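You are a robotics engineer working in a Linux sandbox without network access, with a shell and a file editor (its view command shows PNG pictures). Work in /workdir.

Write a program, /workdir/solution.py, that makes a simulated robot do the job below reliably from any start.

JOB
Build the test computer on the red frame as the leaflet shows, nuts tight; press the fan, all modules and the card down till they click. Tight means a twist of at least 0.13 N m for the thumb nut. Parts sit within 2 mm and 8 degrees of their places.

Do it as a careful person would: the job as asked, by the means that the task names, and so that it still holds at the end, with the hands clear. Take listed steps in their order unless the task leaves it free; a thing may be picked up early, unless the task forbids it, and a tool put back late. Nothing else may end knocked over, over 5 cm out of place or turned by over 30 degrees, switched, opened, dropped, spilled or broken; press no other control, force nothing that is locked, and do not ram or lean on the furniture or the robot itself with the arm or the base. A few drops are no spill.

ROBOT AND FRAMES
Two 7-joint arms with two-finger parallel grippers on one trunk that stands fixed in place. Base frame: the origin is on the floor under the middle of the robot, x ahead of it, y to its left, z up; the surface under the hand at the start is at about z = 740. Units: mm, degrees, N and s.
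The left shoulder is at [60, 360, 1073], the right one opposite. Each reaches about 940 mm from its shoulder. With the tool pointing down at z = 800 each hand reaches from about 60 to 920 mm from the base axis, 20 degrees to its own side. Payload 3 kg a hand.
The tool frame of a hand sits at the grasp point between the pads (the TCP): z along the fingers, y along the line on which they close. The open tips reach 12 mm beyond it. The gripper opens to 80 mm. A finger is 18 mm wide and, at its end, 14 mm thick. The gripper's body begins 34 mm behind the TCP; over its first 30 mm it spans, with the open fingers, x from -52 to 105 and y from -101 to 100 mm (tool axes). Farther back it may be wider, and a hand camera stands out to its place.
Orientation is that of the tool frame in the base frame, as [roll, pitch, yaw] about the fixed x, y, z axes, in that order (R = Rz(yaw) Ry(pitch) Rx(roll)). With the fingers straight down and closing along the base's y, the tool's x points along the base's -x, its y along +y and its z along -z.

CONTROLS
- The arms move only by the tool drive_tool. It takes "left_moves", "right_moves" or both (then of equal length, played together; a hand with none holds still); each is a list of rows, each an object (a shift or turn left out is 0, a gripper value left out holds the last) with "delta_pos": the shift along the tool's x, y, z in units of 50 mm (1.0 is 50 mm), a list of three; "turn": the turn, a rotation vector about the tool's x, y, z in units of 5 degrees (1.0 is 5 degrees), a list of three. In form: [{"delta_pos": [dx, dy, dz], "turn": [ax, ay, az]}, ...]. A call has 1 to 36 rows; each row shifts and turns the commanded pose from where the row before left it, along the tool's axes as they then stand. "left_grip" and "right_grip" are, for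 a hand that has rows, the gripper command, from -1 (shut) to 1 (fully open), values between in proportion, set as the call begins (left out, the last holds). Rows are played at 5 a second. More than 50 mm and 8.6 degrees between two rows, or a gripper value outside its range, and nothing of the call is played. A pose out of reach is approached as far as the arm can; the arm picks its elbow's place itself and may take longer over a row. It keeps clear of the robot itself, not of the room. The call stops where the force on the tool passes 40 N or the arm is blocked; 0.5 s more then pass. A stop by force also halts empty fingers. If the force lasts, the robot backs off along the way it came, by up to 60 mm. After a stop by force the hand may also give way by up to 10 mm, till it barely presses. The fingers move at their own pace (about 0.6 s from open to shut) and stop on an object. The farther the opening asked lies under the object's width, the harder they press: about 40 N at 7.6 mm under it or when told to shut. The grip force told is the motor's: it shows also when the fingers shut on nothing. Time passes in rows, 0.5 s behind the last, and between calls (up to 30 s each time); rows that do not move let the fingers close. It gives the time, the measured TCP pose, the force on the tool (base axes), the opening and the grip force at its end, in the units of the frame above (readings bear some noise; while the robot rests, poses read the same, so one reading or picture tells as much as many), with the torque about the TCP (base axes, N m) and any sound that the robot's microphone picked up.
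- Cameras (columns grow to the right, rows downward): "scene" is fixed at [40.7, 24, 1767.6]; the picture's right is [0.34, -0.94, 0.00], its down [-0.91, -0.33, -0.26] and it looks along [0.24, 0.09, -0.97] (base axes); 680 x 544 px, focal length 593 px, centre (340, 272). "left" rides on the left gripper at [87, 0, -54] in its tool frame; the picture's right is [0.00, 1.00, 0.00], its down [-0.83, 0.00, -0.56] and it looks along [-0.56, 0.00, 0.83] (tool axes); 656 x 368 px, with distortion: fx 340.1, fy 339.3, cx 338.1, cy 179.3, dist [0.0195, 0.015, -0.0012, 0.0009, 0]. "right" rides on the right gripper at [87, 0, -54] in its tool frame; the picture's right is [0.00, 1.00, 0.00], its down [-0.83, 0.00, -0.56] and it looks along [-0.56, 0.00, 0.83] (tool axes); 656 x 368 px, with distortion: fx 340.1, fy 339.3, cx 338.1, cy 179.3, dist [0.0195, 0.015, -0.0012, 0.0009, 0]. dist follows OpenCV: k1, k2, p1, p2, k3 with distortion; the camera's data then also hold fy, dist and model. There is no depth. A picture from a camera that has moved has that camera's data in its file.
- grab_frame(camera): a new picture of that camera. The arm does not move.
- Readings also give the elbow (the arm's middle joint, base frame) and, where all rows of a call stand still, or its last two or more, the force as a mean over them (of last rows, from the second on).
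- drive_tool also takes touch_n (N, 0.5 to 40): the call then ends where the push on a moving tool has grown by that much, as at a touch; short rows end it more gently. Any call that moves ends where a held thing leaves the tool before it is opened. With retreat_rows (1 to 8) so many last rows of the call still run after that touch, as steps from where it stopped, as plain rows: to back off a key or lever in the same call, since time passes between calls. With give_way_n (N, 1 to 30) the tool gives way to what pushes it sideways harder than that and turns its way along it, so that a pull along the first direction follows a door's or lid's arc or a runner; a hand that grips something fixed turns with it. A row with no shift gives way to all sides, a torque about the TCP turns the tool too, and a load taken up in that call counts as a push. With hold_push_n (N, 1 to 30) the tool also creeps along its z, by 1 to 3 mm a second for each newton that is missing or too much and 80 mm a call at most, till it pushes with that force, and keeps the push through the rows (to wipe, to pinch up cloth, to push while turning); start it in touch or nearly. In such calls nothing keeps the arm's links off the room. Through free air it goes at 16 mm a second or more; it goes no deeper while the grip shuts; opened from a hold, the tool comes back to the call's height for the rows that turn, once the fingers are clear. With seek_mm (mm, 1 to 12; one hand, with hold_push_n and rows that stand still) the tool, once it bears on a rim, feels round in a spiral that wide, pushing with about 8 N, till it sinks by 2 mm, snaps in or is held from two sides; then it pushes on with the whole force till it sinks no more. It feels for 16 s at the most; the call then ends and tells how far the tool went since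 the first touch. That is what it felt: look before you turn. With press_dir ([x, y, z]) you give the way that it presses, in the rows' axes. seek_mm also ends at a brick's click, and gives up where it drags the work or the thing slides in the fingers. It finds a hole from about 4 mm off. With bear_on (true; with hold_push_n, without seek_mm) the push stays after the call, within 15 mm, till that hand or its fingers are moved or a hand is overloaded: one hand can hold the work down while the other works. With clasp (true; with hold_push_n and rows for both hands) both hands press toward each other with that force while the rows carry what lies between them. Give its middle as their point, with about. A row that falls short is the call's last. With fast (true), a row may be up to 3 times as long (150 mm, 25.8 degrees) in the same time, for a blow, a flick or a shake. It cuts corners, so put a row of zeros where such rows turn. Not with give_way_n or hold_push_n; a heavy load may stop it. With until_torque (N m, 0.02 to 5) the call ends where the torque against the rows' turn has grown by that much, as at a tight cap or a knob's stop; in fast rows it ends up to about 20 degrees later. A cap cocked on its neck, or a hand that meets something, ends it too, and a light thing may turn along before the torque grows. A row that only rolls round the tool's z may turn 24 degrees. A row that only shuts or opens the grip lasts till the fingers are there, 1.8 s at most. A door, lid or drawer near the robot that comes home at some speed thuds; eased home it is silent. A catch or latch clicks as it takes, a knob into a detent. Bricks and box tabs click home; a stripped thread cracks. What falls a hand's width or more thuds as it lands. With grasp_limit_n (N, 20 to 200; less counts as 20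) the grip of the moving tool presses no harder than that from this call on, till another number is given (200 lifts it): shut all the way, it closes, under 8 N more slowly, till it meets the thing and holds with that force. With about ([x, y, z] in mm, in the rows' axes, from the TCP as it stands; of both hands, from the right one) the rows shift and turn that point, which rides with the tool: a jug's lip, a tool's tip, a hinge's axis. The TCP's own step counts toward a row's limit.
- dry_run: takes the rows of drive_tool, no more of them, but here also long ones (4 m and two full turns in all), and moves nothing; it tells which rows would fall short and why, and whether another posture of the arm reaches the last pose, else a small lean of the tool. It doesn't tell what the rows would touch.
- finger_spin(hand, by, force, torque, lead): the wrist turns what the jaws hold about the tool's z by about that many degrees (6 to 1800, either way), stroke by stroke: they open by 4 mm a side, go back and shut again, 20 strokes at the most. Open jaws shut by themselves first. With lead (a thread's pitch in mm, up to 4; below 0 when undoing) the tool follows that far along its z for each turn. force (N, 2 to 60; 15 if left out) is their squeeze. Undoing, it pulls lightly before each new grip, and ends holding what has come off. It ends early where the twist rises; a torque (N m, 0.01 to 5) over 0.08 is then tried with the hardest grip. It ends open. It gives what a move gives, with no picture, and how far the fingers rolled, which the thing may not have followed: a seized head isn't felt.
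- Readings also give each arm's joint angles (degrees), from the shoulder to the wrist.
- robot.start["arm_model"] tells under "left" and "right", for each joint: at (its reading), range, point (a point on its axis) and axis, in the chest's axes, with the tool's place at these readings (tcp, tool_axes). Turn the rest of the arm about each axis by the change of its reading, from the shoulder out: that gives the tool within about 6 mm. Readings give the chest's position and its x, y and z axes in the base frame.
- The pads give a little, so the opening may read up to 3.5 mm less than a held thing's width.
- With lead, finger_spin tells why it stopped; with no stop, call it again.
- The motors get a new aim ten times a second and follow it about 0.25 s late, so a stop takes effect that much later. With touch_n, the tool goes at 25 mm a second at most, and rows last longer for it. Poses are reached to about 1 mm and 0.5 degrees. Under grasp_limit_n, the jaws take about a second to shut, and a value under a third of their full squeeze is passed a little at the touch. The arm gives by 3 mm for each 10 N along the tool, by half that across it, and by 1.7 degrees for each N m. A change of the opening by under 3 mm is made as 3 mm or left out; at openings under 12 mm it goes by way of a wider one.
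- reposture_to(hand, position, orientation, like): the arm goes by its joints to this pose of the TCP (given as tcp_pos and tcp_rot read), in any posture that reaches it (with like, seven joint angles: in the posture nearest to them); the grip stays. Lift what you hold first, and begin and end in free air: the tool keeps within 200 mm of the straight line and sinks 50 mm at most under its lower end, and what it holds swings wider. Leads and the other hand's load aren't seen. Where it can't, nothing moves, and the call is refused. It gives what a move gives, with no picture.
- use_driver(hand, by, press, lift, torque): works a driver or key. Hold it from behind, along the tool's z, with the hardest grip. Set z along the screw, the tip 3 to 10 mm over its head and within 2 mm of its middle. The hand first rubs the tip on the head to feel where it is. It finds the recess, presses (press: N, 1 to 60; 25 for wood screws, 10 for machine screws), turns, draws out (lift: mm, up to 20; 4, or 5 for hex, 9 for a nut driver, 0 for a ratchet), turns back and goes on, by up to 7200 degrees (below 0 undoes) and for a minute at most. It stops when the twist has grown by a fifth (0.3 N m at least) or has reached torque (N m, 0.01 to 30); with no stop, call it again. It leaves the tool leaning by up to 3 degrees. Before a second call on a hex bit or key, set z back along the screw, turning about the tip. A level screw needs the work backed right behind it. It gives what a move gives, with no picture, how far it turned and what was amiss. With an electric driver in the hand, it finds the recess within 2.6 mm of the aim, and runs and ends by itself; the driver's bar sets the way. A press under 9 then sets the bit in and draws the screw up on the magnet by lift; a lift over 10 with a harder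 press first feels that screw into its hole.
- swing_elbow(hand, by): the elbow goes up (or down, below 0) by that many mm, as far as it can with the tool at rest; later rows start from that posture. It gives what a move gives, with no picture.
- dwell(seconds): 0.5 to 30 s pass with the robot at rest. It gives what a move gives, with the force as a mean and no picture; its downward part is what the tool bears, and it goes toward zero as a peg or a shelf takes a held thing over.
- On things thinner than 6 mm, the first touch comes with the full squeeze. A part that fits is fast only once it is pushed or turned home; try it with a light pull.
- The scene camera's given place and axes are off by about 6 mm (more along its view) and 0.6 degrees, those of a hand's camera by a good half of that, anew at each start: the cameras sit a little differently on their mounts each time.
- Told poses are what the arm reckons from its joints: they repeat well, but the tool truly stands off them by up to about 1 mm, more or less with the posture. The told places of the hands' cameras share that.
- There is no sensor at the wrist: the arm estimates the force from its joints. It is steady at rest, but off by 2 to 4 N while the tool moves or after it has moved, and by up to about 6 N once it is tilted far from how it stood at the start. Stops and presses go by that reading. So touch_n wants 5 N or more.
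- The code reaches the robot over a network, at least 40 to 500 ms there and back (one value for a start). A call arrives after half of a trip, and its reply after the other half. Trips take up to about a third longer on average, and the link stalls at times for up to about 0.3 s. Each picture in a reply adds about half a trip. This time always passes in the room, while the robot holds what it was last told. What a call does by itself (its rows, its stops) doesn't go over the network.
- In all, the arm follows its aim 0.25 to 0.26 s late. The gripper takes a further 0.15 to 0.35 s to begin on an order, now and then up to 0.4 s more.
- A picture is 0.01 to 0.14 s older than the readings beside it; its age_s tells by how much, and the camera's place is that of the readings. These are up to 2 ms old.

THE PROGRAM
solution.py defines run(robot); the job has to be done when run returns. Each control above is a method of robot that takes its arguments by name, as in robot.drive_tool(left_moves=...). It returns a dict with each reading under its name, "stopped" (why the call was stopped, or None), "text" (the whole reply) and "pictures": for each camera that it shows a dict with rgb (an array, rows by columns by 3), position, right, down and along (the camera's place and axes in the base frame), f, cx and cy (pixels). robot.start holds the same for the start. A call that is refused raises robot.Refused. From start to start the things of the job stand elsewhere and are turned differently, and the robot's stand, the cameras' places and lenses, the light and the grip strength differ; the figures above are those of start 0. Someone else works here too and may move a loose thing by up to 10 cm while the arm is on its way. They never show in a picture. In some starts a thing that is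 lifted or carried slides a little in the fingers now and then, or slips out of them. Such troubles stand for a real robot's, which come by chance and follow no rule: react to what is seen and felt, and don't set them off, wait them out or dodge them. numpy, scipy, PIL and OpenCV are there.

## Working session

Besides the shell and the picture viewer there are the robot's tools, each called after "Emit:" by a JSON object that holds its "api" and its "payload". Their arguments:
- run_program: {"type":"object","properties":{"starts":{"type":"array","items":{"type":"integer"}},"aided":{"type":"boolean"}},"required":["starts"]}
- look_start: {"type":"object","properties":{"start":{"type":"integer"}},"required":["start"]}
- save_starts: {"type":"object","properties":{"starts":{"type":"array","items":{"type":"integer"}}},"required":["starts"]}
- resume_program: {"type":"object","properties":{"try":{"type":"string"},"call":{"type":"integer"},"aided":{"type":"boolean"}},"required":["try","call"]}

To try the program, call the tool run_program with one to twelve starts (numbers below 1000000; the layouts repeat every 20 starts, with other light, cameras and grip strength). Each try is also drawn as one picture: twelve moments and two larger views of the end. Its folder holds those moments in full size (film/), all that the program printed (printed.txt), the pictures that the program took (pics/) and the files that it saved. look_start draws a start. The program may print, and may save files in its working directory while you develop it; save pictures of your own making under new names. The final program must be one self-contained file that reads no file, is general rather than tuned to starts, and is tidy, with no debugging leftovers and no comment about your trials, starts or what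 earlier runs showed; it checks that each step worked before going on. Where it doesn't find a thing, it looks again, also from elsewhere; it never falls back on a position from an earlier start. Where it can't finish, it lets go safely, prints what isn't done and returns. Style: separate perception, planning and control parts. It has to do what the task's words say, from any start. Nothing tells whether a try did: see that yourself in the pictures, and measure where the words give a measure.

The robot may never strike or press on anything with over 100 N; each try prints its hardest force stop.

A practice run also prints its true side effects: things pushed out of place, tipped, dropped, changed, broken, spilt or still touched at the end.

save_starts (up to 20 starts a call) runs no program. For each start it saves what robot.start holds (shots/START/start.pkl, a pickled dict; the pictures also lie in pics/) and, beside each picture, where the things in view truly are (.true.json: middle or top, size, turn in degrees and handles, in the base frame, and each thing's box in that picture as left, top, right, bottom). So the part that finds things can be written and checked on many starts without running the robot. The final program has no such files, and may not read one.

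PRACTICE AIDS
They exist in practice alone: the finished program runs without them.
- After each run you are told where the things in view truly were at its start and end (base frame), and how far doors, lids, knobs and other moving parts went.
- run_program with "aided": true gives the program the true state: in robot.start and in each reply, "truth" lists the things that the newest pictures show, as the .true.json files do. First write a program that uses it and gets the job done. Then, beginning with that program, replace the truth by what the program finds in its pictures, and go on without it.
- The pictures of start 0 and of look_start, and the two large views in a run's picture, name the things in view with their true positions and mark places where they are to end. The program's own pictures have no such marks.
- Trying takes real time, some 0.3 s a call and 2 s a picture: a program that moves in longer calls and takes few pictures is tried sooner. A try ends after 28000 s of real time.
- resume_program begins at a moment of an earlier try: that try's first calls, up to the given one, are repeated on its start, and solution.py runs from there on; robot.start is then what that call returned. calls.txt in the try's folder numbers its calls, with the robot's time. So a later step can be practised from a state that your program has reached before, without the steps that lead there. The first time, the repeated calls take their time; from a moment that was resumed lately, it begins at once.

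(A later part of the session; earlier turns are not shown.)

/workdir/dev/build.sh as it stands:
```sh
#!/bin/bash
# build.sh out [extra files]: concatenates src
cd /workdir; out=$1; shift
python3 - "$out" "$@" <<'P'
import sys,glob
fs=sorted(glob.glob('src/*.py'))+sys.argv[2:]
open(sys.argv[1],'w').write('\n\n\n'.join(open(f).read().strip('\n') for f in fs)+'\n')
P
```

```bash
cd /workdir && cat src/75_fitting.py; cat dev/hooks.py; cat dev/tools.py; cat dev/mk
```

```text
# ----------------------------------------------------------------------------
# Control, fourth part: putting a held part in its seat and making it fast
# ----------------------------------------------------------------------------

HUNT = [(0, 0), (0, 0.9), (0, -0.9), (1.3, 0), (-1.3, 0)]  # where to aim beside a seat, try by try
PITCH = 0.7  # of the studs' thread
TWIST = 0.22  # N m, well over what counts as tight
STROKE = 288
OVER_NUT = 12.5  # the height of the TCP at which the turning fingertips pass over the sockets
IN_GRIP = {CARDS: (20, 27, 34)}  # the card tips in its slot once it is let go, so it is pressed harder while held


class Fitter:
    def __init__(self, handler, surveyor):
        self.handler, self.surveyor = handler, surveyor
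        self.pilot, self.planner, self.scene = handler.pilot, handler.planner, handler.scene
        self.arm = self.placed = None  # a part that is in its seat but not yet checked, and who put it there
        self.fast = False

    def preview(self, arm, grip, step):
        """Looks at the frame with the empty hand, from where that will hold the board, which hides the frame."""
        shots = []
        for height in (130, 60):
            self.pilot.go(arm, raised(self.scene.seat(step) @ grip.pose, height), WIDEST)
            shots.append(arm.look())
            if not refit_base(self.scene.frame, shots, self.scene):
                raise Astray("the frame is not where it was")

    def put(self, arm, step):
        """Brings the held part into its seat, and tells whether that could be done as it is held."""
        cost, alike = self.planner.seating(arm, arm.grip, step, arm.pose, slack=12)
        if cost == np.inf or not self.enter(arm, step, alike):
            return False
        if step.fastening == "click":
            self.push_home(arm, step.kind, self.scene.seat(step), self.plumb(arm, step, alike),
                           IN_GRIP.get(step.kind, (20,)))
        elif not step.fastening and self.left_to_go(arm, step) > 1.5:
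            arm.bear(25, self.plumb(arm, step, alike))
        height = {"screw": self.left_to_go(arm, step), "click": 0 if arm.clicked else 2.8, None: 0}[step.fastening]
        self.arm, self.fast = arm, arm.clicked or not step.fastening
        self.placed = Part(step.kind, raised(self.scene.seat(step) @ alike, height))
        self.scene.built.append(self.placed)
        for part in self.scene.caught_in(Part(BOARDS, arm.home)) if step.kind is BOARDS else ():
            part.pose, part.shots = self.placed.pose @ inverse(arm.home) @ part.pose, []
        return True

    def goal(self, arm, step, alike, height=0.0):
        return raised(self.scene.seat(step) @ alike @ arm.grip.pose, height)

    def plumb(self, arm, step, alike):
        """A pose somewhat deeper than the seat: straight under the hand, or for a thin part upright in its slot."""
        goal = self.goal(arm, step, alike, -6 if step.kind.thin else -2)
        return goal if step.kind.thin else placed(goal, (*arm.pose[:2, 3], goal[2, 3]))

    @staticmethod
    def push_home(arm, kind, seat, plumb, forces):
        """Presses with one force after the other, rocking a thin part, till it clicks; leaves it upright."""
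        for force in forces:
            arm.rock(force, plumb, [seat[:3, 1], seat[:3, 0]][:1 if arm.held else 2] if kind.thin else [])
        if arm.clicked and kind.thin:
            for _ in range(3):
                arm.lean(plumb, np.clip(0.3 * (min(forces) - arm.reading("force")[2]), -2, 2))
        arm.relieve(plumb)

    def left_to_go(self, arm, step):
        """How high the held part stands over its seat."""
        middle = step.kind.shape.bounds.mean(0)
        return float(apply(arm.pose @ arm.held.pose, middle)[2] - apply(self.scene.seat(step), middle)[2])

    def sight(self, arm, step, shots):
        """Looks at the held part and at what it is to go on."""
        shots = [*shots, self.handler.watch(arm)]
        base = self.scene.base(step)
        if step.kind is not BOARDS and not refit_base(self.scene.landmark if step.base else base, shots, self.scene):
            raise Astray("the computer is not where it was")
        if step.base is SINKS:
            fit(base, shots, np.array([0.5, 0.5, 0.1, 0.1, 0.1, 1.0]), self.scene.bodies, (4, 2))
        return shots

    def entered(self, arm, step, goal):
        """Whether the part is in the mouth of its seat; the card's slot is so snug that the card stops right there."""
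        depth = -1.0 if step.kind is CARDS else 1.5 if step.fastening == "click" else 2.4
        deep = self.left_to_go(arm, step) < max(step.mouth - depth, 1.7)
        return arm.clicked or deep and np.linalg.norm(difference(goal, arm.pose)[3:]) < 3

    def enter(self, arm, step, alike):
        """Brings the part into the mouth of its seat, feeling round for it where it meets a rim."""
        self.pilot.go(arm, self.goal(arm, step, alike, step.mouth + 45))
        shots = self.sight(arm, step, [])
        for x, y in HUNT:
            if not arm.firm or self.planner.strain(arm, self.goal(arm, step, alike)) == np.inf:
                break
            arm.move(self.goal(arm, step, alike, step.mouth + 5), stride=20, touch_n=20)
            self.sight(arm, step, shots)
            if not arm.firm:
                break
            goal, shots = self.goal(arm, step, alike, step.mouth + 3), []
            arm.settle(shift(*x * unit(np.cross(goal[:3, 1], -UP)) + y * goal[:3, 1]) @ goal)
            arm.touch_down(self.left_to_go(arm, step) + (-0.5 if step.kind is CELLS else 5), 14)  # a cell would roll
            if not self.entered(arm, step, goal) and self.left_to_go(arm, step) < step.mouth - 0.3:
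                ways = [goal[:3, 1]] if step.kind.thin else []
                arm.rock(20 if ways else 24, placed(goal, (*goal[:2, 3], arm.pose[2, 3] - 3)), ways)
            if not self.entered(arm, step, goal) and not step.kind.thin:
                arm.relieve()
                arm.drive([{}] * 3, hold_push_n=12, seek_mm=3, press_dir=(-UP @ arm.pose[:3, :3]).tolist())
            if self.entered(arm, step, goal):
                return True
            arm.relieve()
            arm.move(placed(goal, (*arm.pose[:2, 3], goal[2, 3] + 4)), stride=5)
        arm.move(raised(arm.pose, 30))
        return False

    def secure(self, step):
        """Makes the placed part fast, lets it go and checks it: by the click, by the twist, or else by eye."""
        arm, part = self.arm, self.placed
        if not self.fast:
            self.fast = self.screw(arm, step) if step.fastening == "screw" else self.press(arm, part)
        self.release(arm)
        if not self.fast:
            raise Trouble(f"the {step.kind.name} does not get fast")
        part.pose = placed(part.pose, (*part.pose[:2, 3], self.scene.seat(step)[2, 3])) if step.fastening else part.pose
        if not step.fastening:
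            self.inspect(arm, part)
        self.placed = None

    def release(self, arm):
        """Takes the load off the placed part, lets it go, and draws the hand up."""
        if arm.pose[2, 3] < self.placed.cloud[:, 2].max() + 25:
            arm.relieve()
        if arm.held:
            roomy = hand_room(arm.pose, arm.grip.release, self.scene.obstacles(self.placed)) > 0.3
            arm.let_go(arm.grip.release if roomy else arm.pinch.width + 2.2)
        if arm.pose[2, 3] < self.placed.cloud[:, 2].max() + 25:
            arm.move(raised(arm.pose, 15), stride=5, touch_n=25)
            arm.move(raised(arm.pose, 35))

    def inspect(self, arm, part, tips=()):
        """Looks whether the placed part is in its seat, also from farther off and from the side; returns it as seen."""
        seen, shots = seated(part, arm.look(), self.scene, tips), []
        for view in ((130 + part.shape.radius, 34, 0), (130 + part.shape.radius, 10, 70 * arm.inward)):
            if seen is None:
                shots += self.surveyor.views(arm, (part.middle, *view))
                seen = seated(part, shots[-1], self.scene, tips) if shots else None
        if seen is None:
            take_back(part, shots, self.scene)
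            self.placed = None
            raise Lost("does not sit in its seat", part)
        return seen

    def regrip(self, arm, part):
        """Takes hold of the placed part again, over its middle."""
        plan = self.planner.regrip(arm, part)
        if plan.grip is None:
            raise Trouble(f"the {part.kind.name} cannot be held in its seat")
        self.pilot.go(arm, backed(part.pose @ plan.grip.pose, HOVER), plan.opening)
        self.inspect(arm, part)
        self.pilot.go(arm, backed(part.pose @ plan.grip.pose, HOVER), plan.opening)
        self.handler.close_on(arm, part, plan.grip)

    def press(self, arm, part):
        """Presses a part with the shut fingertips till it clicks: in the middle, and a thin one also near its ends."""
        self.release(arm)
        self.pilot.go(arm, raised(self.planner.pressing(arm, part), 35), 0)
        seen = self.inspect(arm, part, (8, -8) if part.kind is CARDS else ())
        middle, along = self.planner.pressing(arm, part), part.pose[:3, 0]
        tipped_by = seen.pose[:3, 2] @ along * part.shape.bounds[1, 2] * (seen.tilt > 4)
        for spot in (0, 0.65, -0.65, 0) if part.kind.thin else (0, 0):
            goal = shift(*spot * part.shape.bounds[1, 0] * along) @ middle
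            over, tipped_by = shift(*tipped_by * along) @ goal, 0
            self.pilot.go(arm, raised(over, 13), 0)
            arm.settle(raised(over, 11), 0.5)
            arm.touch_down(19, 10)
            self.push_home(arm, part.kind, part.pose, raised(goal, -10), (26,) if spot else (28, 35))
            if not arm.clicked and not part.kind.thin:
                arm.drive(arm.rows_to(raised(arm.pose, -17), 2.0) + [{}])
                arm.relieve(goal)
            if arm.clicked:
                return True
            arm.move(raised(arm.pose, 14), stride=5)
        return False

    def screw(self, arm, step):
        """Runs the nut down its stud in long strokes of the wrist, then tightens it; tells whether it is tight."""
        if not arm.held:
            self.regrip(arm, self.placed)
        nut, width = apply(arm.pose @ arm.held.pose, (0, 0, 0)), arm.pinch.width
        strokes = 7 if self.left_to_go(arm, step) > 3 else 0

        def upright():
            return frame_from(arm.pose[:3, 1], -UP, (*nut[:2], self.placed.pose[2, 3] + OVER_NUT))

        def roll(angle):
            count = int(abs(angle) / 24.01) + 1
            return [{"turn": [0, 0, angle / count / 5]}] * count

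        arm.relieve()
        arm.let_go(width + 5.5)
        for _ in range(strokes):
            if not arm.drive([{}] + arm.rows_to(upright()) + roll(arm.roll_to_middle - STROKE / 2), gap=width + 5.5):
                return False
            arm.settle(upright(), 0.6)
            if not arm.drive([{}, {}] + roll(STROKE), gap=width - 3, until_torque=0.35):
                break
            self.placed.pose = raised(self.placed.pose, -PITCH * STROKE / 360)
        arm.drive([{}] + arm.rows_to(upright()) + roll(arm.roll_to_middle), gap=width + 5.5)
        for _ in range(3):
            reply = arm.call("finger_spin", hand=arm.side, by=1080, lead=PITCH, torque=TWIST)
            if "torque asked" in str(reply["stopped"]) + reply["text"]:
                return True
        return False
# ---- dev hooks (not in the final program) ----
import pickle,time,traceback,os
from PIL import Image
LOG=open('log.txt','w');G=dict(calls=0,n=0,t0=time.time(),depth=0)
np.set_printoptions(precision=1,suppress=True,linewidth=200)
def log(*a): print('%4d %4.0f'%(G['calls'],G['R']['clock']),' '*G['depth'],*a,file=LOG,flush=True)
NAMES={'nylon spacer':SPACERS,'thumb nut':NUTS,'blue main board':BOARDS,'processor':PROCESSORS,'alloy heat sink':SINKS,'test drive':DRIVES,'clock cell':CELLS,'cooler fan':FANS,'green memory module':MEMORIES,'power module':POWERS,'network card':CARDS}
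def truth(part):
    t=[x for x in G['R'].get('truth') or [] if NAMES.get(x['name']) is getattr(part,'kind',0)]
    if not t: return ''
    t=min(t,key=lambda x:np.linalg.norm(np.array(x['centre'])-part.middle));return 'TRUE%s t%s y%s'%(np.array(t['centre'])-part.middle,t['tilt'],t['yaw'])
def draw(shot,bodies,others=(),zoom=(480,320),pad=25):
    T=[Trace(shot,b,list(others)+list(bodies)+shot.riders) for b in bodies]
    px=np.concatenate([shot.project(apply(t.body.pose,t.local)) for t in T])
    if len(px): lo=np.maximum(px.min(0)-pad,0).astype(int);hi=np.minimum(px.max(0)+pad,shot.size).astype(int)
    else: lo,hi=np.zeros(2,int),shot.size
    zoom=min(zoom[0]/(hi-lo)[0],zoom[1]/(hi-lo)[1])
    im=(np.clip(shot.raw*shot.lens.balance,0,1)**0.75*255).astype('uint8')[lo[1]:hi[1],lo[0]:hi[0]]
    im=cv2.resize(im,None,fx=zoom,fy=zoom,interpolation=cv2.INTER_CUBIC)
    for t in T:
        if not len(t.local): continue
        t.search(2);e=t.errors()[0];p=(shot.project(apply(t.body.pose,t.local))-lo+0.5)*zoom-0.5
        for q,ee,w,wo in zip(p,e,t.weight,t.worth):
            cv2.circle(im,(int(round(q[0])),int(round(q[1]))),1,(0,255,0) if abs(ee)<1 and w>0.3*wo else (255,0,255),-1 if wo>0.5 else 1)
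    return im
def show(tag,shot,bodies,others=(),**k):
    Image.fromarray(draw(shot,bodies,others,**k)).save('d%04d_%s.jpg'%(G['calls'],tag.replace(' ','')),quality=88)
def nm(b): return b.kind.name.split()[-1] if hasattr(b,'kind') else 'frame'
class Count:
    def __init__(s,r,start): s.r=r;s.start=start;s.Refused=r.Refused
    def __getattr__(s,n):
        def f(**k):
            G['calls']+=1
            try: r=getattr(s.r,n)(**k)
            except s.r.Refused as e: log('REFUSED',n,str(e)[:150],np.array(G['R'].get(k.get('hand','right')+'_joint angles')).round(),np.array(k.get('like',[])).round(),np.array(k.get('position',[])).round());raise
            ex=[l for l in r['text'].split('\n') if not l.startswith(('clock','left_','right_','chest','left joints','right joints','truth','stops so far')) and 'by as much as was asked' not in l and n!='grab_frame']
            G['R'].update(r)
            if ex: log('!',n,[l[:130] for l in ex])
            return r
        return f
def around_(owner,name):
    def deco(h):
        f=owner[name] if isinstance(owner,dict) else getattr(owner,name)
        static=not isinstance(owner,dict) and isinstance(owner.__dict__[name],staticmethod)
        w=lambda *a,**k:h(f,*a,**k)
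        if isinstance(owner,dict): owner[name]=w
        else: setattr(owner,name,staticmethod(w) if static else w)
    return deco
GL=globals()
@around_(GL,'calibrate')
def _(f,lens,shots,level):
    r=f(lens,shots,level);log('calib %.2f %.2f'%r,difference(lens.offset,np.eye(4)),level.pose[:3,3],'%.2f'%bearing(level.pose[:3,0]),len(shots));return r
@around_(GL,'take_stock')
def _(f,shots,scene,held,wanted=None):
    dump('stock%04d'%G['calls'],(shots,scene,held));old=list(scene.loose);f(shots,scene,held,wanted)
    log('stock -',[nm(p) for p in old if p not in scene.loose],'+',' '.join('%s(%d,%d t%d s%d)'%(nm(p),*p.middle[:2],p.tilt,p.score*100) for p in scene.loose if p not in old),'n',len(scene.loose)+len(scene.built)+len(held))
@around_(GL,'relocate')
def _(f,part,shot,scene,anew=True):
    if DUMP: dump('reloc%04d'%G['calls'],(part,shot,scene,anew))
    p=part.pose;r=f(part,shot,scene,anew);log('reloc' if part.pose is not p else 'reloc HIDDEN',nm(part),'%.2f'%seen_in(shot,part,scene.bodies),difference(part.pose,p),'t%d'%part.tilt,truth(part));show('r_'+nm(part),shot,[part],scene.bodies);return r
@around_(GL,'refit_held')
def _(f,held,shot):
    if DUMP: dump('held%04d'%G['calls'],(held,shot))
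    p=held.pose;r=f(held,shot);h=shot;log('held %.2f'%seen_in(h,held,[]),difference(held.pose,p),held.pose[:3,3],'ends %s'%ends_show(held,h) if edge_on(held) else '',[t['tilt'] for t in G['R'].get('truth') or [] if 'cell' in t['name']] if held.kind is CELLS else '');show('h_'+nm(held),h,[held]);return r
@around_(GL,'seek_held')
def _(f,held,shot,gain):
    if DUMP: dump('seek%04d'%G['calls'],(held,shot))
    p=held.pose;f(held,shot,gain);log('SEEK %.2f'%seen_in(shot,held,[]),gain,difference(held.pose,p))
    if gain==0: show('x_'+nm(held),shot,[held],pad=60)
@around_(Handler,'examine')
def _(f,s,arm):
    log('EXAMINE firm',arm.firm);r=f(s,arm);log('examined',r,arm.firm,arm.examined);return r
@around_(GL,'refit_base')
def _(f,base,shots,scene):
    if DUMP: dump('base%04d'%G['calls'],(base,shots,scene))
    p=base.pose;r=f(base,shots,scene);d=difference(base.pose,p);log('base',nm(base),'%.2f'%seen_in(shots[-1],base,scene.bodies),d[[0,1,2,5]],'total',difference(scene.frame.pose,scene.mat.pose)[[0,1,2,5]]);show('b_'+nm(base),shots[-1],[base],scene.bodies,zoom=(800,450));return r
@around_(GL,'seated')
def _(f,part,shot,scene,tips=()):
    if DUMP: dump('seat%04d'%G['calls'],(part,shot,scene))
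    r=f(part,shot,scene,tips);p=Part(part.kind,(r or part).pose);o=[b for b in scene.bodies if b is not part];s=fit(p,[shot],np.array([0.8,0.8,2.5,2,2,2]),o,(6,4,2));log('sits',r is not None,'%.2f'%s,p.middle-part.middle,'t%.1f'%p.tilt,truth(part));show('s_'+nm(p),shot,[p],o);return r
@around_(Handler,'take')
def _(f,s,part,plan):
    t=part.pose@plan.grip.pose;log('take',nm(part),part.middle,'t%d'%part.tilt,plan.arm.side,'cost %.1f lean %d open %d'%(plan.cost,lean_of(t),plan.opening),'rest'*(plan.rest is not None),'handover'*(plan.meeting is not None));return f(s,part,plan)
@around_(Handler,'close_on')
def _(f,s,arm,part,grip):
    try: return f(s,arm,part,grip)
    finally: log('closed gap',G.get('shut'),difference(arm.pose,part.pose@grip.pose)[:3],'F',arm.reading('force'))
def off(s,arm,step,p):
    q=p@arm.held.pose;m=step.kind.shape.bounds.mean(0)*(1,1,0);d=min((difference(q@shift(*m),s.scene.seat(step)@a@shift(*m)) for a in step.kind.alike),key=lambda d:np.linalg.norm(d[3:]))
    return '(%.1f %.1f|%.1f %.1f %.2f)'%tuple(d[[0,1,3,4,5]])
def state(arm):
    s,step=G['b'].fitter,G['step']
    return ('left %.1f '%s.left_to_go(arm,step)+off(s,arm,step,arm.pose) if arm.held else str(difference(arm.pose,G.get('goal',np.eye(4)))))+' F%s gap %.1f'%(arm.reading('force'),arm.gap)
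for n_ in ('touch_down','bear'):
    @around_(Arm,n_)
    def _(f,arm,*a,n_=n_):
        c=G['calls'];b=state(arm);f(arm,*a)
        if G['calls']>c: log(n_,G['calls']-c,*([b.split('F')[0],'->'] if n_=='touch_down' else []),state(arm))
@around_(Fitter,'push_home')
def _(f,arm,kind,seat,plumb,forces):
    c=G['calls'];f(arm,kind,seat,plumb,forces);log('PUSH',kind.name[:4],'grip' if arm.held else 'tips',forces,'clicked' if arm.clicked else 'no',G['calls']-c,state(arm))
@around_(Fitter,'entered')
def _(f,s,arm,step,goal):
    r=f(s,arm,step,goal)
    if G.get('seek'): log('after seek',r,state(arm))
    G['seek']=False;return r
@around_(Arm,'drive')
def _(f,arm,rows,gap=None,**k):
    r=f(arm,rows,gap,**k);G['seek']='seek_mm' in k
    if 'until_torque' in k: log('stroke',r,state(arm),arm.reading('ft_torque').tolist())
    return r
@around_(Arm,'set_gap')
def _(f,arm,gap):
    f(arm,gap)
    if gap==0: G['shut']=arm.gap
@around_(Planner,'pressing')
def _(f,s,arm,part):
    G['goal']=f(s,arm,part);return G['goal']
@around_(Fitter,'screw')
def _(f,s,arm,step):
    if SCREW: return f(s,arm,step)
    return True
@around_(Fitter,'secure')
def _(f,s,step):
    p=s.placed;f(s,step)
    if step.fastening: seated(p,s.arm.look(),s.scene)
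    if not SCREW and step.kind is NUTS: p.pose=raised(s.scene.seat(step),4.4)
@around_(Builder,'advance')
def _(f,s,step,attempt):
    try: return f(s,step,attempt)
    except Trouble as t: log('TROUBLE',type(t).__name__,t);raise
@around_(Builder,'recover')
def _(f,s,t):
    try: return f(s,t)
    except Trouble as t: log('TROUBLE in recovery',t);raise
class P(pickle.Pickler):
    def persistent_id(s,o):
        if isinstance(o,(Kind,Shape,Pinch)):
            return IDS.get(id(o))
    def reducer_override(s,o):
        if isinstance(o,Shot):
            d=dict(o.__dict__);d['raw']=(d['raw']*255+.5).astype('uint8') if d['raw'].dtype!=np.uint8 else d['raw'];return (dict,(dict(d,_cls='Shot'),))
        if isinstance(o,(Body,Lens,Scene,Shape)): return (dict,(dict(o.__dict__,_cls=type(o).__name__),))
        return NotImplemented
OBJ={k:v for k,v in GL.items() if isinstance(v,(Kind,Shape))};IDS={id(v):k for k,v in OBJ.items()}
def dump(name,o):
    import gzip
    with gzip.open(name+'.pk','wb',1) as f: P(f).dump(o)
def load(path):
    import gzip
    u=pickle.Unpickler.__new__(type('U',(pickle.Unpickler,),{'persistent_load':lambda s,k:OBJ[k]}));u.__init__(gzip.open(path));memo={}
    def fix(o):
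        if id(o) in memo: return memo[id(o)][0]
        if isinstance(o,dict) and '_cls' in o:
            n=object.__new__(GL[o['_cls']]);memo[id(o)]=n,o;n.__dict__.update({k:fix(v) for k,v in o.items() if k!='_cls'})
            if isinstance(n,Shot): n.raw=n.raw.astype(np.float32)/255
            return n
        return type(o)(map(fix,o)) if isinstance(o,(list,tuple)) else o
    return fix(u.load())
@around_(Builder,'do')
def _(f,s,step):
    i=STEPS.index(step);G['step']=step
    if i<G.get('first',0) or i>LAST or i in SKIP: return
    for p in s.scene.loose: p.shots=[]
    dump('state%02d'%i,(i,G['calls'],s.scene,[(a.lens,a.mount,a.parked) for a in s.arms],[G['R'][k] for k in KEEP]))
    log('=== step',i,step.kind.name,'real %d'%(time.time()-G['t0']));G['depth']=1
    try: return f(s,step)
    finally: G['depth']=0
KEEP=['arm_model']
@around_(Surveyor,'survey')
def _(f,s):
    if not RESUME: return f(s)
    G['first'],G['calls'],sc,A,_=load(RESUME);s.scene.__dict__.update(sc.__dict__)
    for a,(l,m,p) in zip(s.arms,A): a.lens,a.mount,a.parked=l,m,p
def run(robot):
    st=dict(robot.start)
    if RESUME:
        st=pickle.load(open(os.path.dirname(RESUME)+'/start.pkl','rb'));pics=st['pictures'];st.update(robot.start);st['pictures']=pics
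    pickle.dump(st,open('start.pkl','wb'));G['R']=dict(st)
    try:
        b=Builder(Count(robot,st));G['b']=b;b.build();log('END real %d'%(time.time()-G['t0']))
    except Exception: log(traceback.format_exc());raise
import sys,os,subprocess,glob,pickle,json,time
sys.path.insert(0,'/workdir/dev')
subprocess.run(['/workdir/dev/build.sh','/tmp/sol.py']);sys.path.insert(0,'/tmp')
from sol import *
import sol
from geo import load_pic
from mont import mont
np.set_printoptions(precision=2,suppress=True,linewidth=170)
def draw(shot,bodies,others=(),zoom=3,pad=15,reach=2,box_=None):
    T=[Trace(shot,b,list(others)+list(bodies)+shot.riders) for b in bodies]
    px=np.concatenate([shot.project(apply(t.body.pose,t.local)) for t in T]) if T else np.zeros((0,2))
    if box_ is None:
        if len(px): lo=np.maximum(px.min(0)-pad,0).astype(int);hi=np.minimum(px.max(0)+pad,shot.size).astype(int)
        else: lo,hi=np.zeros(2,int),shot.size
    else: lo,hi=np.array(box_[:2]),np.array(box_[2:])
    if isinstance(zoom,tuple): zoom=min(zoom[0]/(hi-lo)[0],zoom[1]/(hi-lo)[1])
    im=(np.clip(shot.raw*shot.lens.balance,0,1)**0.75*255).astype('uint8')[lo[1]:hi[1],lo[0]:hi[0]]
    im=cv2.resize(im,None,fx=zoom,fy=zoom,interpolation=cv2.INTER_CUBIC)
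    for t in T:
        if not len(t.local): continue
        t.search(reach);e=t.errors()[0];p=(shot.project(apply(t.body.pose,t.local))-lo+0.5)*zoom-0.5
        for q,ee,w,wo in zip(p,e,t.weight,t.worth):
            good=abs(ee)<1 and w>0.3*wo
            cv2.circle(im,(int(round(q[0])),int(round(q[1]))),1,(0,255,0) if good else (255,0,255),-1 if wo>0.5 else 1)
    return im
def ba_shots(pk,keys=None):
    C=pickle.load(open(pk,'rb'));out={};L=Lens()
    for k,c in C.items():
        out[k]=Shot(dict(rgb=c.rgb,position=c.p,down=c.R[1],along=c.R[2],f=c.K[0,0],fy=c.K[1,1],cx=c.K[0,2],cy=c.K[1,2],dist=c.dist),L)
        out[k].riders=[Body(Shape(box((-200,200),(23.5,60),(90,91),'hole',False)),out[k].pose)]
    return out
def refine(body,shots,others=(),rounds=3,reach=3,names=None,sig=1.0):
    """fits every face of every solid; prints the results"""
    S=body.shape;n=len(S.low);lo0,hi0=S.low.copy(),S.high.copy()
    for it in range(rounds):
        T=[Trace(s,body,list(others)+s.riders) for s in shots];[t.search(reach if it<rounds-1 else 2) for t in T]
        A=[];E=[];W=[]
        for t in T:
            if not len(t.local): continue
            e,g,P=t.errors();g=g@body.pose[:3,:3];i=t.source[:,0].astype(int);f=t.source[:,1:4]
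            J=np.zeros((len(e),n,2,3));r=np.arange(len(e));J[r,i,0]=g*(1-f);J[r,i,1]=g*f
            A.append(J.reshape(len(e),-1));E.append(e);W.append(t.weight)
        A,E,W=np.concatenate(A),np.concatenate(E),np.concatenate(W)
        cur=np.stack([S.low-lo0,S.high-hi0],1).ravel();x=np.zeros(n*6)
        for sc in (3,2,1,0.8):
            w=W/(1+((E-A@x)/sc)**2)**2/0.64;H=(A.T*w)@A+np.eye(n*6)/sig**2
            x=np.linalg.solve(H,(A.T*w)@E-cur/sig**2)
        x=x.reshape(n,2,3);S.low=S.low+x[:,0];S.high=S.high+x[:,1]
    sd=np.sqrt(np.diag(np.linalg.inv(H))).reshape(n,2,3)
    for i in range(n):
        if S.traced[i]:
            print(' ',i,MATERIAL_NAMES[S.material[i]],'  '.join('(%s)'%','.join('%.1f%s'%(v[i,a],'?' if sd[i,k,a]>0.25 else '') for k,v in enumerate((S.low,S.high))) for a in range(3)))
    res=S.low,S.high;S.low,S.high=lo0,hi0
    return res
MOUNT=frame_from([-0.8262,0,-0.5635],[-0.5635,0,0.8262],[86.5,0,-53.7])
def shot_of(f,lens,gap=80):
    s=Shot(load_pic(f),lens);s.tool=s.told@inverse(MOUNT);s.riders=[Body(fingers(gap),s.tool)];s.name=f.split('/')[-1][:-4];return s
def balance(lens,shots,frame):
    pts=apply(frame.pose,[(u,v,-10) for u in np.arange(-150,200,10.) for v in (-125,-115,-105)])
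    cs=[]
    for s in shots:
        px=s.project(pts);px=px[s.inside(px,5)&(px[:,1]<260)]
        if len(px): cs.append(s.colours(px[None])[0])
    lens.balance=lens.balance*0.45/np.median(np.concatenate(cs),0)
def mount_of(start,side):
    s=pickle.load(open(f'/workdir/shots/{start}/start.pkl','rb'))
    T=shift(*s[side+'_tcp_pos']);T[:3,:3]=Rotation.from_euler('xyz',s[side+'_tcp_rot'],degrees=True).as_matrix()
    return inverse(T)@Shot(s['pictures'][side],Lens()).told
def run_shots(run,side,start,gap=80,first=1):
    L=Lens();M=mount_of(start,side);S=[shot_of(f,L) for f in sorted(glob.glob(f'/workdir/runs/{run}/pics/*_{side}.png'))[first:]]
    for s in S: s.tool=s.told@inverse(M);s.riders=[Body(fingers(gap),s.tool)]
    return L,S
def last(n=1): return sorted(glob.glob('/workdir/runs/*'))[-n]
def survey(k):
    """shots, frame, truth of the survey on layout k"""
    P,out,TR=pickle.load(open(glob.glob(f'/workdir/runs/01[45]_start{k}/survey.pkl')[0],'rb'));L={}
    for side,(o,b,_) in out.items(): L[side]=Lens();L[side].offset,L[side].balance=o,b
    S=[]
    for side,p,m in P:
        s=Shot(p,L[side]);s.tool=s.told@inverse(m);s.riders=[Body(fingers(80),s.tool)];s.side=side;S.append(s)
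    T={}
    for t in TR: T[t['name'],tuple(np.round(np.array(t['centre'][:2])/3))]=t
    return S,Body(FRAME,out['left'][2]),list(T.values())
def bright(s): return (np.clip(s.raw*s.lens.balance,0,1)**0.8*255).astype('uint8')
LAYOUTS=[0,1,2,3,4,5,6,7,8,9,10,11,12,13,14,16]

import gzip
OBJ={k:v for k,v in vars(sol).items() if isinstance(v,(Kind,Shape))};OBJ['LEAFLET']=leaflet_room([152]*12)
def load(path):
    if not path.startswith('/'): path=sorted(glob.glob('/workdir/runs/'+path+'*'))[0]
    u=pickle.Unpickler.__new__(type('U',(pickle.Unpickler,),{'persistent_load':lambda s,k:OBJ[k]}));u.__init__(gzip.open(path));memo={}
    def fix(o):
        if id(o) in memo: return memo[id(o)][0]
        if isinstance(o,dict) and '_cls' in o:
            n=object.__new__(getattr(sol,o['_cls']));memo[id(o)]=n,o;n.__dict__.update({k:fix(v) for k,v in o.items() if k!='_cls'})
            if isinstance(n,Scene): n.__dict__.setdefault('stray',None);n.__dict__.setdefault('missed',[])
            if isinstance(n,Shot): n.raw=n.raw.astype(np.float32)/255
            return n
        return type(o)(map(fix,o)) if isinstance(o,(list,tuple)) else o
    return fix(u.load())
def save(ims,cols,path='/tmp/m1.png'): mont([(im,None,str(t)) for im,t in ims],path,cols=cols,gamma=1)
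#!/bin/bash
# mk [SCREW=0] [LAST=4] [SKIP=5,6] [RESUME=runs/x/stateNN.pk] [DUMP=0] [EXTRA=file]: builds solution.py with the dev hooks
cd /workdir; SCREW=1;LAST=99;SKIP=;RESUME=;DUMP=1;EXTRA=
for a in "$@"; do eval "$a"; done
[ -n "$RESUME" ] && RESUME=$(realpath $RESUME)
echo "SCREW=$SCREW;LAST=$LAST;SKIP=[$SKIP];RESUME='$RESUME';DUMP=$DUMP" > /tmp/flags.py
dev/build.sh solution.py /tmp/flags.py dev/hooks.py $EXTRA; python3 -m pyflakes solution.py 2>/dev/null | grep -i undefined; python3 -c "import ast;ast.parse(open('solution.py').read())"
```

```bash
cd /workdir && grep -n "=== step\|TROUBLE\|HAUL\|caught" runs/053_start305/log.txt | head -60; echo; grep -n "=== step\|TROUBLE" runs/053_start302/log.txt | head -20; sed -n '/def haul/,/^    def [a-z_]*(/p' src/60_arm.py; cat dev/x_out.py; grep -n "HANDLE" src/*
```

```text
4:  20   31  === step 0 spacer real 269
18:  61  116  === step 1 spacer real 359
30:  87  154  === step 2 spacer real 404
42: 108  192  === step 3 spacer real 460
54: 128  222  === step 4 board real 500
66: 156  263  === step 5 thumb nut real 564
86: 200  408  === step 6 thumb nut real 808
105: 235  578  === step 7 thumb nut real 1086
123: 266  750  === step 8 thumb nut real 1405
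155: 342  947  === step 9 processor real 1728
158: 347  960   TROUBLE Lost the processor is not where it was seen
167: 444 1387   TROUBLE Trouble a part stays caught in the board
173: 514 1705   TROUBLE Trouble a part stays caught in the board
178: 528 1761   TROUBLE Trouble a part stays caught in the board
184: 581 1962   TROUBLE Trouble a part stays caught in the board
189: 596 2017   TROUBLE Trouble a part stays caught in the board
194: 610 2068   TROUBLE Trouble a part stays caught in the board
202: 664 2236   TROUBLE Lost the processor is no longer in the hand
210: 717 2391   TROUBLE Trouble a part stays caught in the board
216: 808 2806   TROUBLE Trouble a part stays caught in the board
222: 862 3021   TROUBLE Trouble a part stays caught in the board
227: 877 3074   TROUBLE Trouble a part stays caught in the board
232: 895 3130   TROUBLE Trouble a part stays caught in the board

4:  20   29  === step 0 spacer real 255
16:  47   97  === step 1 spacer real 327
28:  74  135  === step 2 spacer real 369
42:  95  176  === step 3 spacer real 430
54: 118  215  === step 4 board real 478
56: 126  225   TROUBLE Trouble no board is in sight and within reach
58: 132  234   TROUBLE Trouble no board is in sight and within reach
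60: 138  244   TROUBLE Trouble no board is in sight and within reach
62: 144  255   TROUBLE Trouble no board is in sight and within reach
64: 150  264   TROUBLE Trouble no board is in sight and within reach
66: 156  273   TROUBLE Trouble no board is in sight and within reach
68: 162  281   TROUBLE Trouble no board is in sight and within reach
70: 168  292   TROUBLE Trouble no board is in sight and within reach
72: 175  303   TROUBLE Trouble no board is in sight and within reach
74: 181  312   TROUBLE Trouble no board is in sight and within reach
76: 187  322   TROUBLE Trouble no board is in sight and within reach
78: 193  331   TROUBLE Trouble no board is in sight and within reach
80: 199  341   TROUBLE Trouble no board is in sight and within reach
82: 205  350   TROUBLE Trouble no board is in sight and within reach
    def haul(self, way, force, length):
        """Keeps up a pull till the tool has come this far, and tells whether it has within some minutes."""
        start = self.pose
        for _ in range(80):
            missing = force + (self.reading("force") - self.idle) @ way
            if (self.pose - start)[:3, 3] @ way > length:
                return True
            if missing > 2.5:
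                self.drive([{"delta_pos": (min(0.2 * missing, 2.5) / 50 * way @ self.pose[:3, :3]).tolist()}, {}, {}])
            else:
                self.call("dwell", seconds=8)
        return False

    def swing(self, goal):
@around_(Arm,'haul')
def _(f,arm,way,force,length):
    p=arm.pose;r=f(arm,way,force,length);log('HAUL',r,difference(arm.pose,p));return r
src/26_kinds.py:99:HANDLE = Pinch((130, 0, 14), X, 14.8, 4)  # the frame can be held by the drive's slot
src/70_handling.py:42:        hold = min((backed(self.scene.frame.pose @ HANDLE.pose @ flip, HANDLE.depth) for flip in yaws(180)),
src/70_handling.py:45:            self.pilot.travel(other, raised(hold, HOVER), 2 * HANDLE.width)
src/70_handling.py:48:            free = HANDLE.feels_right(other.gap) and arm.haul(way, 19, 28)
src/70_handling.py:54:        other.set_gap(2 * HANDLE.width)
```

```bash
cd /workdir && grep -n "LEAFLET\|leaflet" src/* | head -30; sed -n '/^LEAFLET_FOOT/,/^[A-Z]*MAT/p' src/25_parts.py | head -30; cat src/36_strays.py | sed -n '/^def take_stock/,/^def /p'
```

```text
src/00_head.py:1:"""Builds the test computer on the red frame, as the leaflet shows."""
src/25_parts.py:67:# The leaflet leans back behind the mat. Its room is made of strips, each with its foot at a y of its own.
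src/25_parts.py:68:LEAFLET_STRIPS = [(x, x + 60) for x in range(-320, 400, 60)]
src/25_parts.py:69:LEAFLET_FOOT = 152
src/25_parts.py:70:LEAFLET_POSE = shift(0, LEAFLET_FOOT, -18) @ turn("x", -36.4)
src/25_parts.py:73:def leaflet_room(feet):
src/25_parts.py:74:    return Shape(*[box(x, ((foot - LEAFLET_FOOT) * LEAFLET_POSE[1, 1], 400), (-20, 380), "hole", False)
src/25_parts.py:75:                   for x, foot in zip(LEAFLET_STRIPS, feet)])
src/26_kinds.py:137:    """One part of the leaflet: its seat on the frame (base None) or on another part, and how it is made fast.
src/35_finding.py:56:        self.frame = self.mat = self.holders = self.leaflet = None
src/35_finding.py:64:        self.leaflet = Body(leaflet_room(itertools.repeat(LEAFLET_FOOT)), frame.pose @ LEAFLET_POSE)
src/35_finding.py:71:        return [body for body in (self.mat, self.leaflet, *self.bodies) if body not in (None, *left_out)]
src/35_finding.py:148:    def leaflet_feet(self):
src/35_finding.py:153:        rows = [(covered[:, (x >= low) & (x < high)].mean(1) > 0.4) & (y >= LEAFLET_FOOT) for low, high in LEAFLET_STRIPS]
src/35_finding.py:155:        return np.maximum(np.min([feet[:-2], feet[1:-1] - 8, feet[2:]], 0), LEAFLET_FOOT)
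src/36_strays.py:14:        bodies = [scene.mat, *scene.bodies, scene.leaflet, *shot.riders]
src/65_survey.py:58:        self.scene.leaflet.shape = leaflet_room(TopView(shots, self.scene).leaflet_feet())
LEAFLET_FOOT = 152
LEAFLET_POSE = shift(0, LEAFLET_FOOT, -18) @ turn("x", -36.4)


def leaflet_room(feet):
    return Shape(*[box(x, ((foot - LEAFLET_FOOT) * LEAFLET_POSE[1, 1], 400), (-20, 380), "hole", False)
                   for x, foot in zip(LEAFLET_STRIPS, feet)])
```

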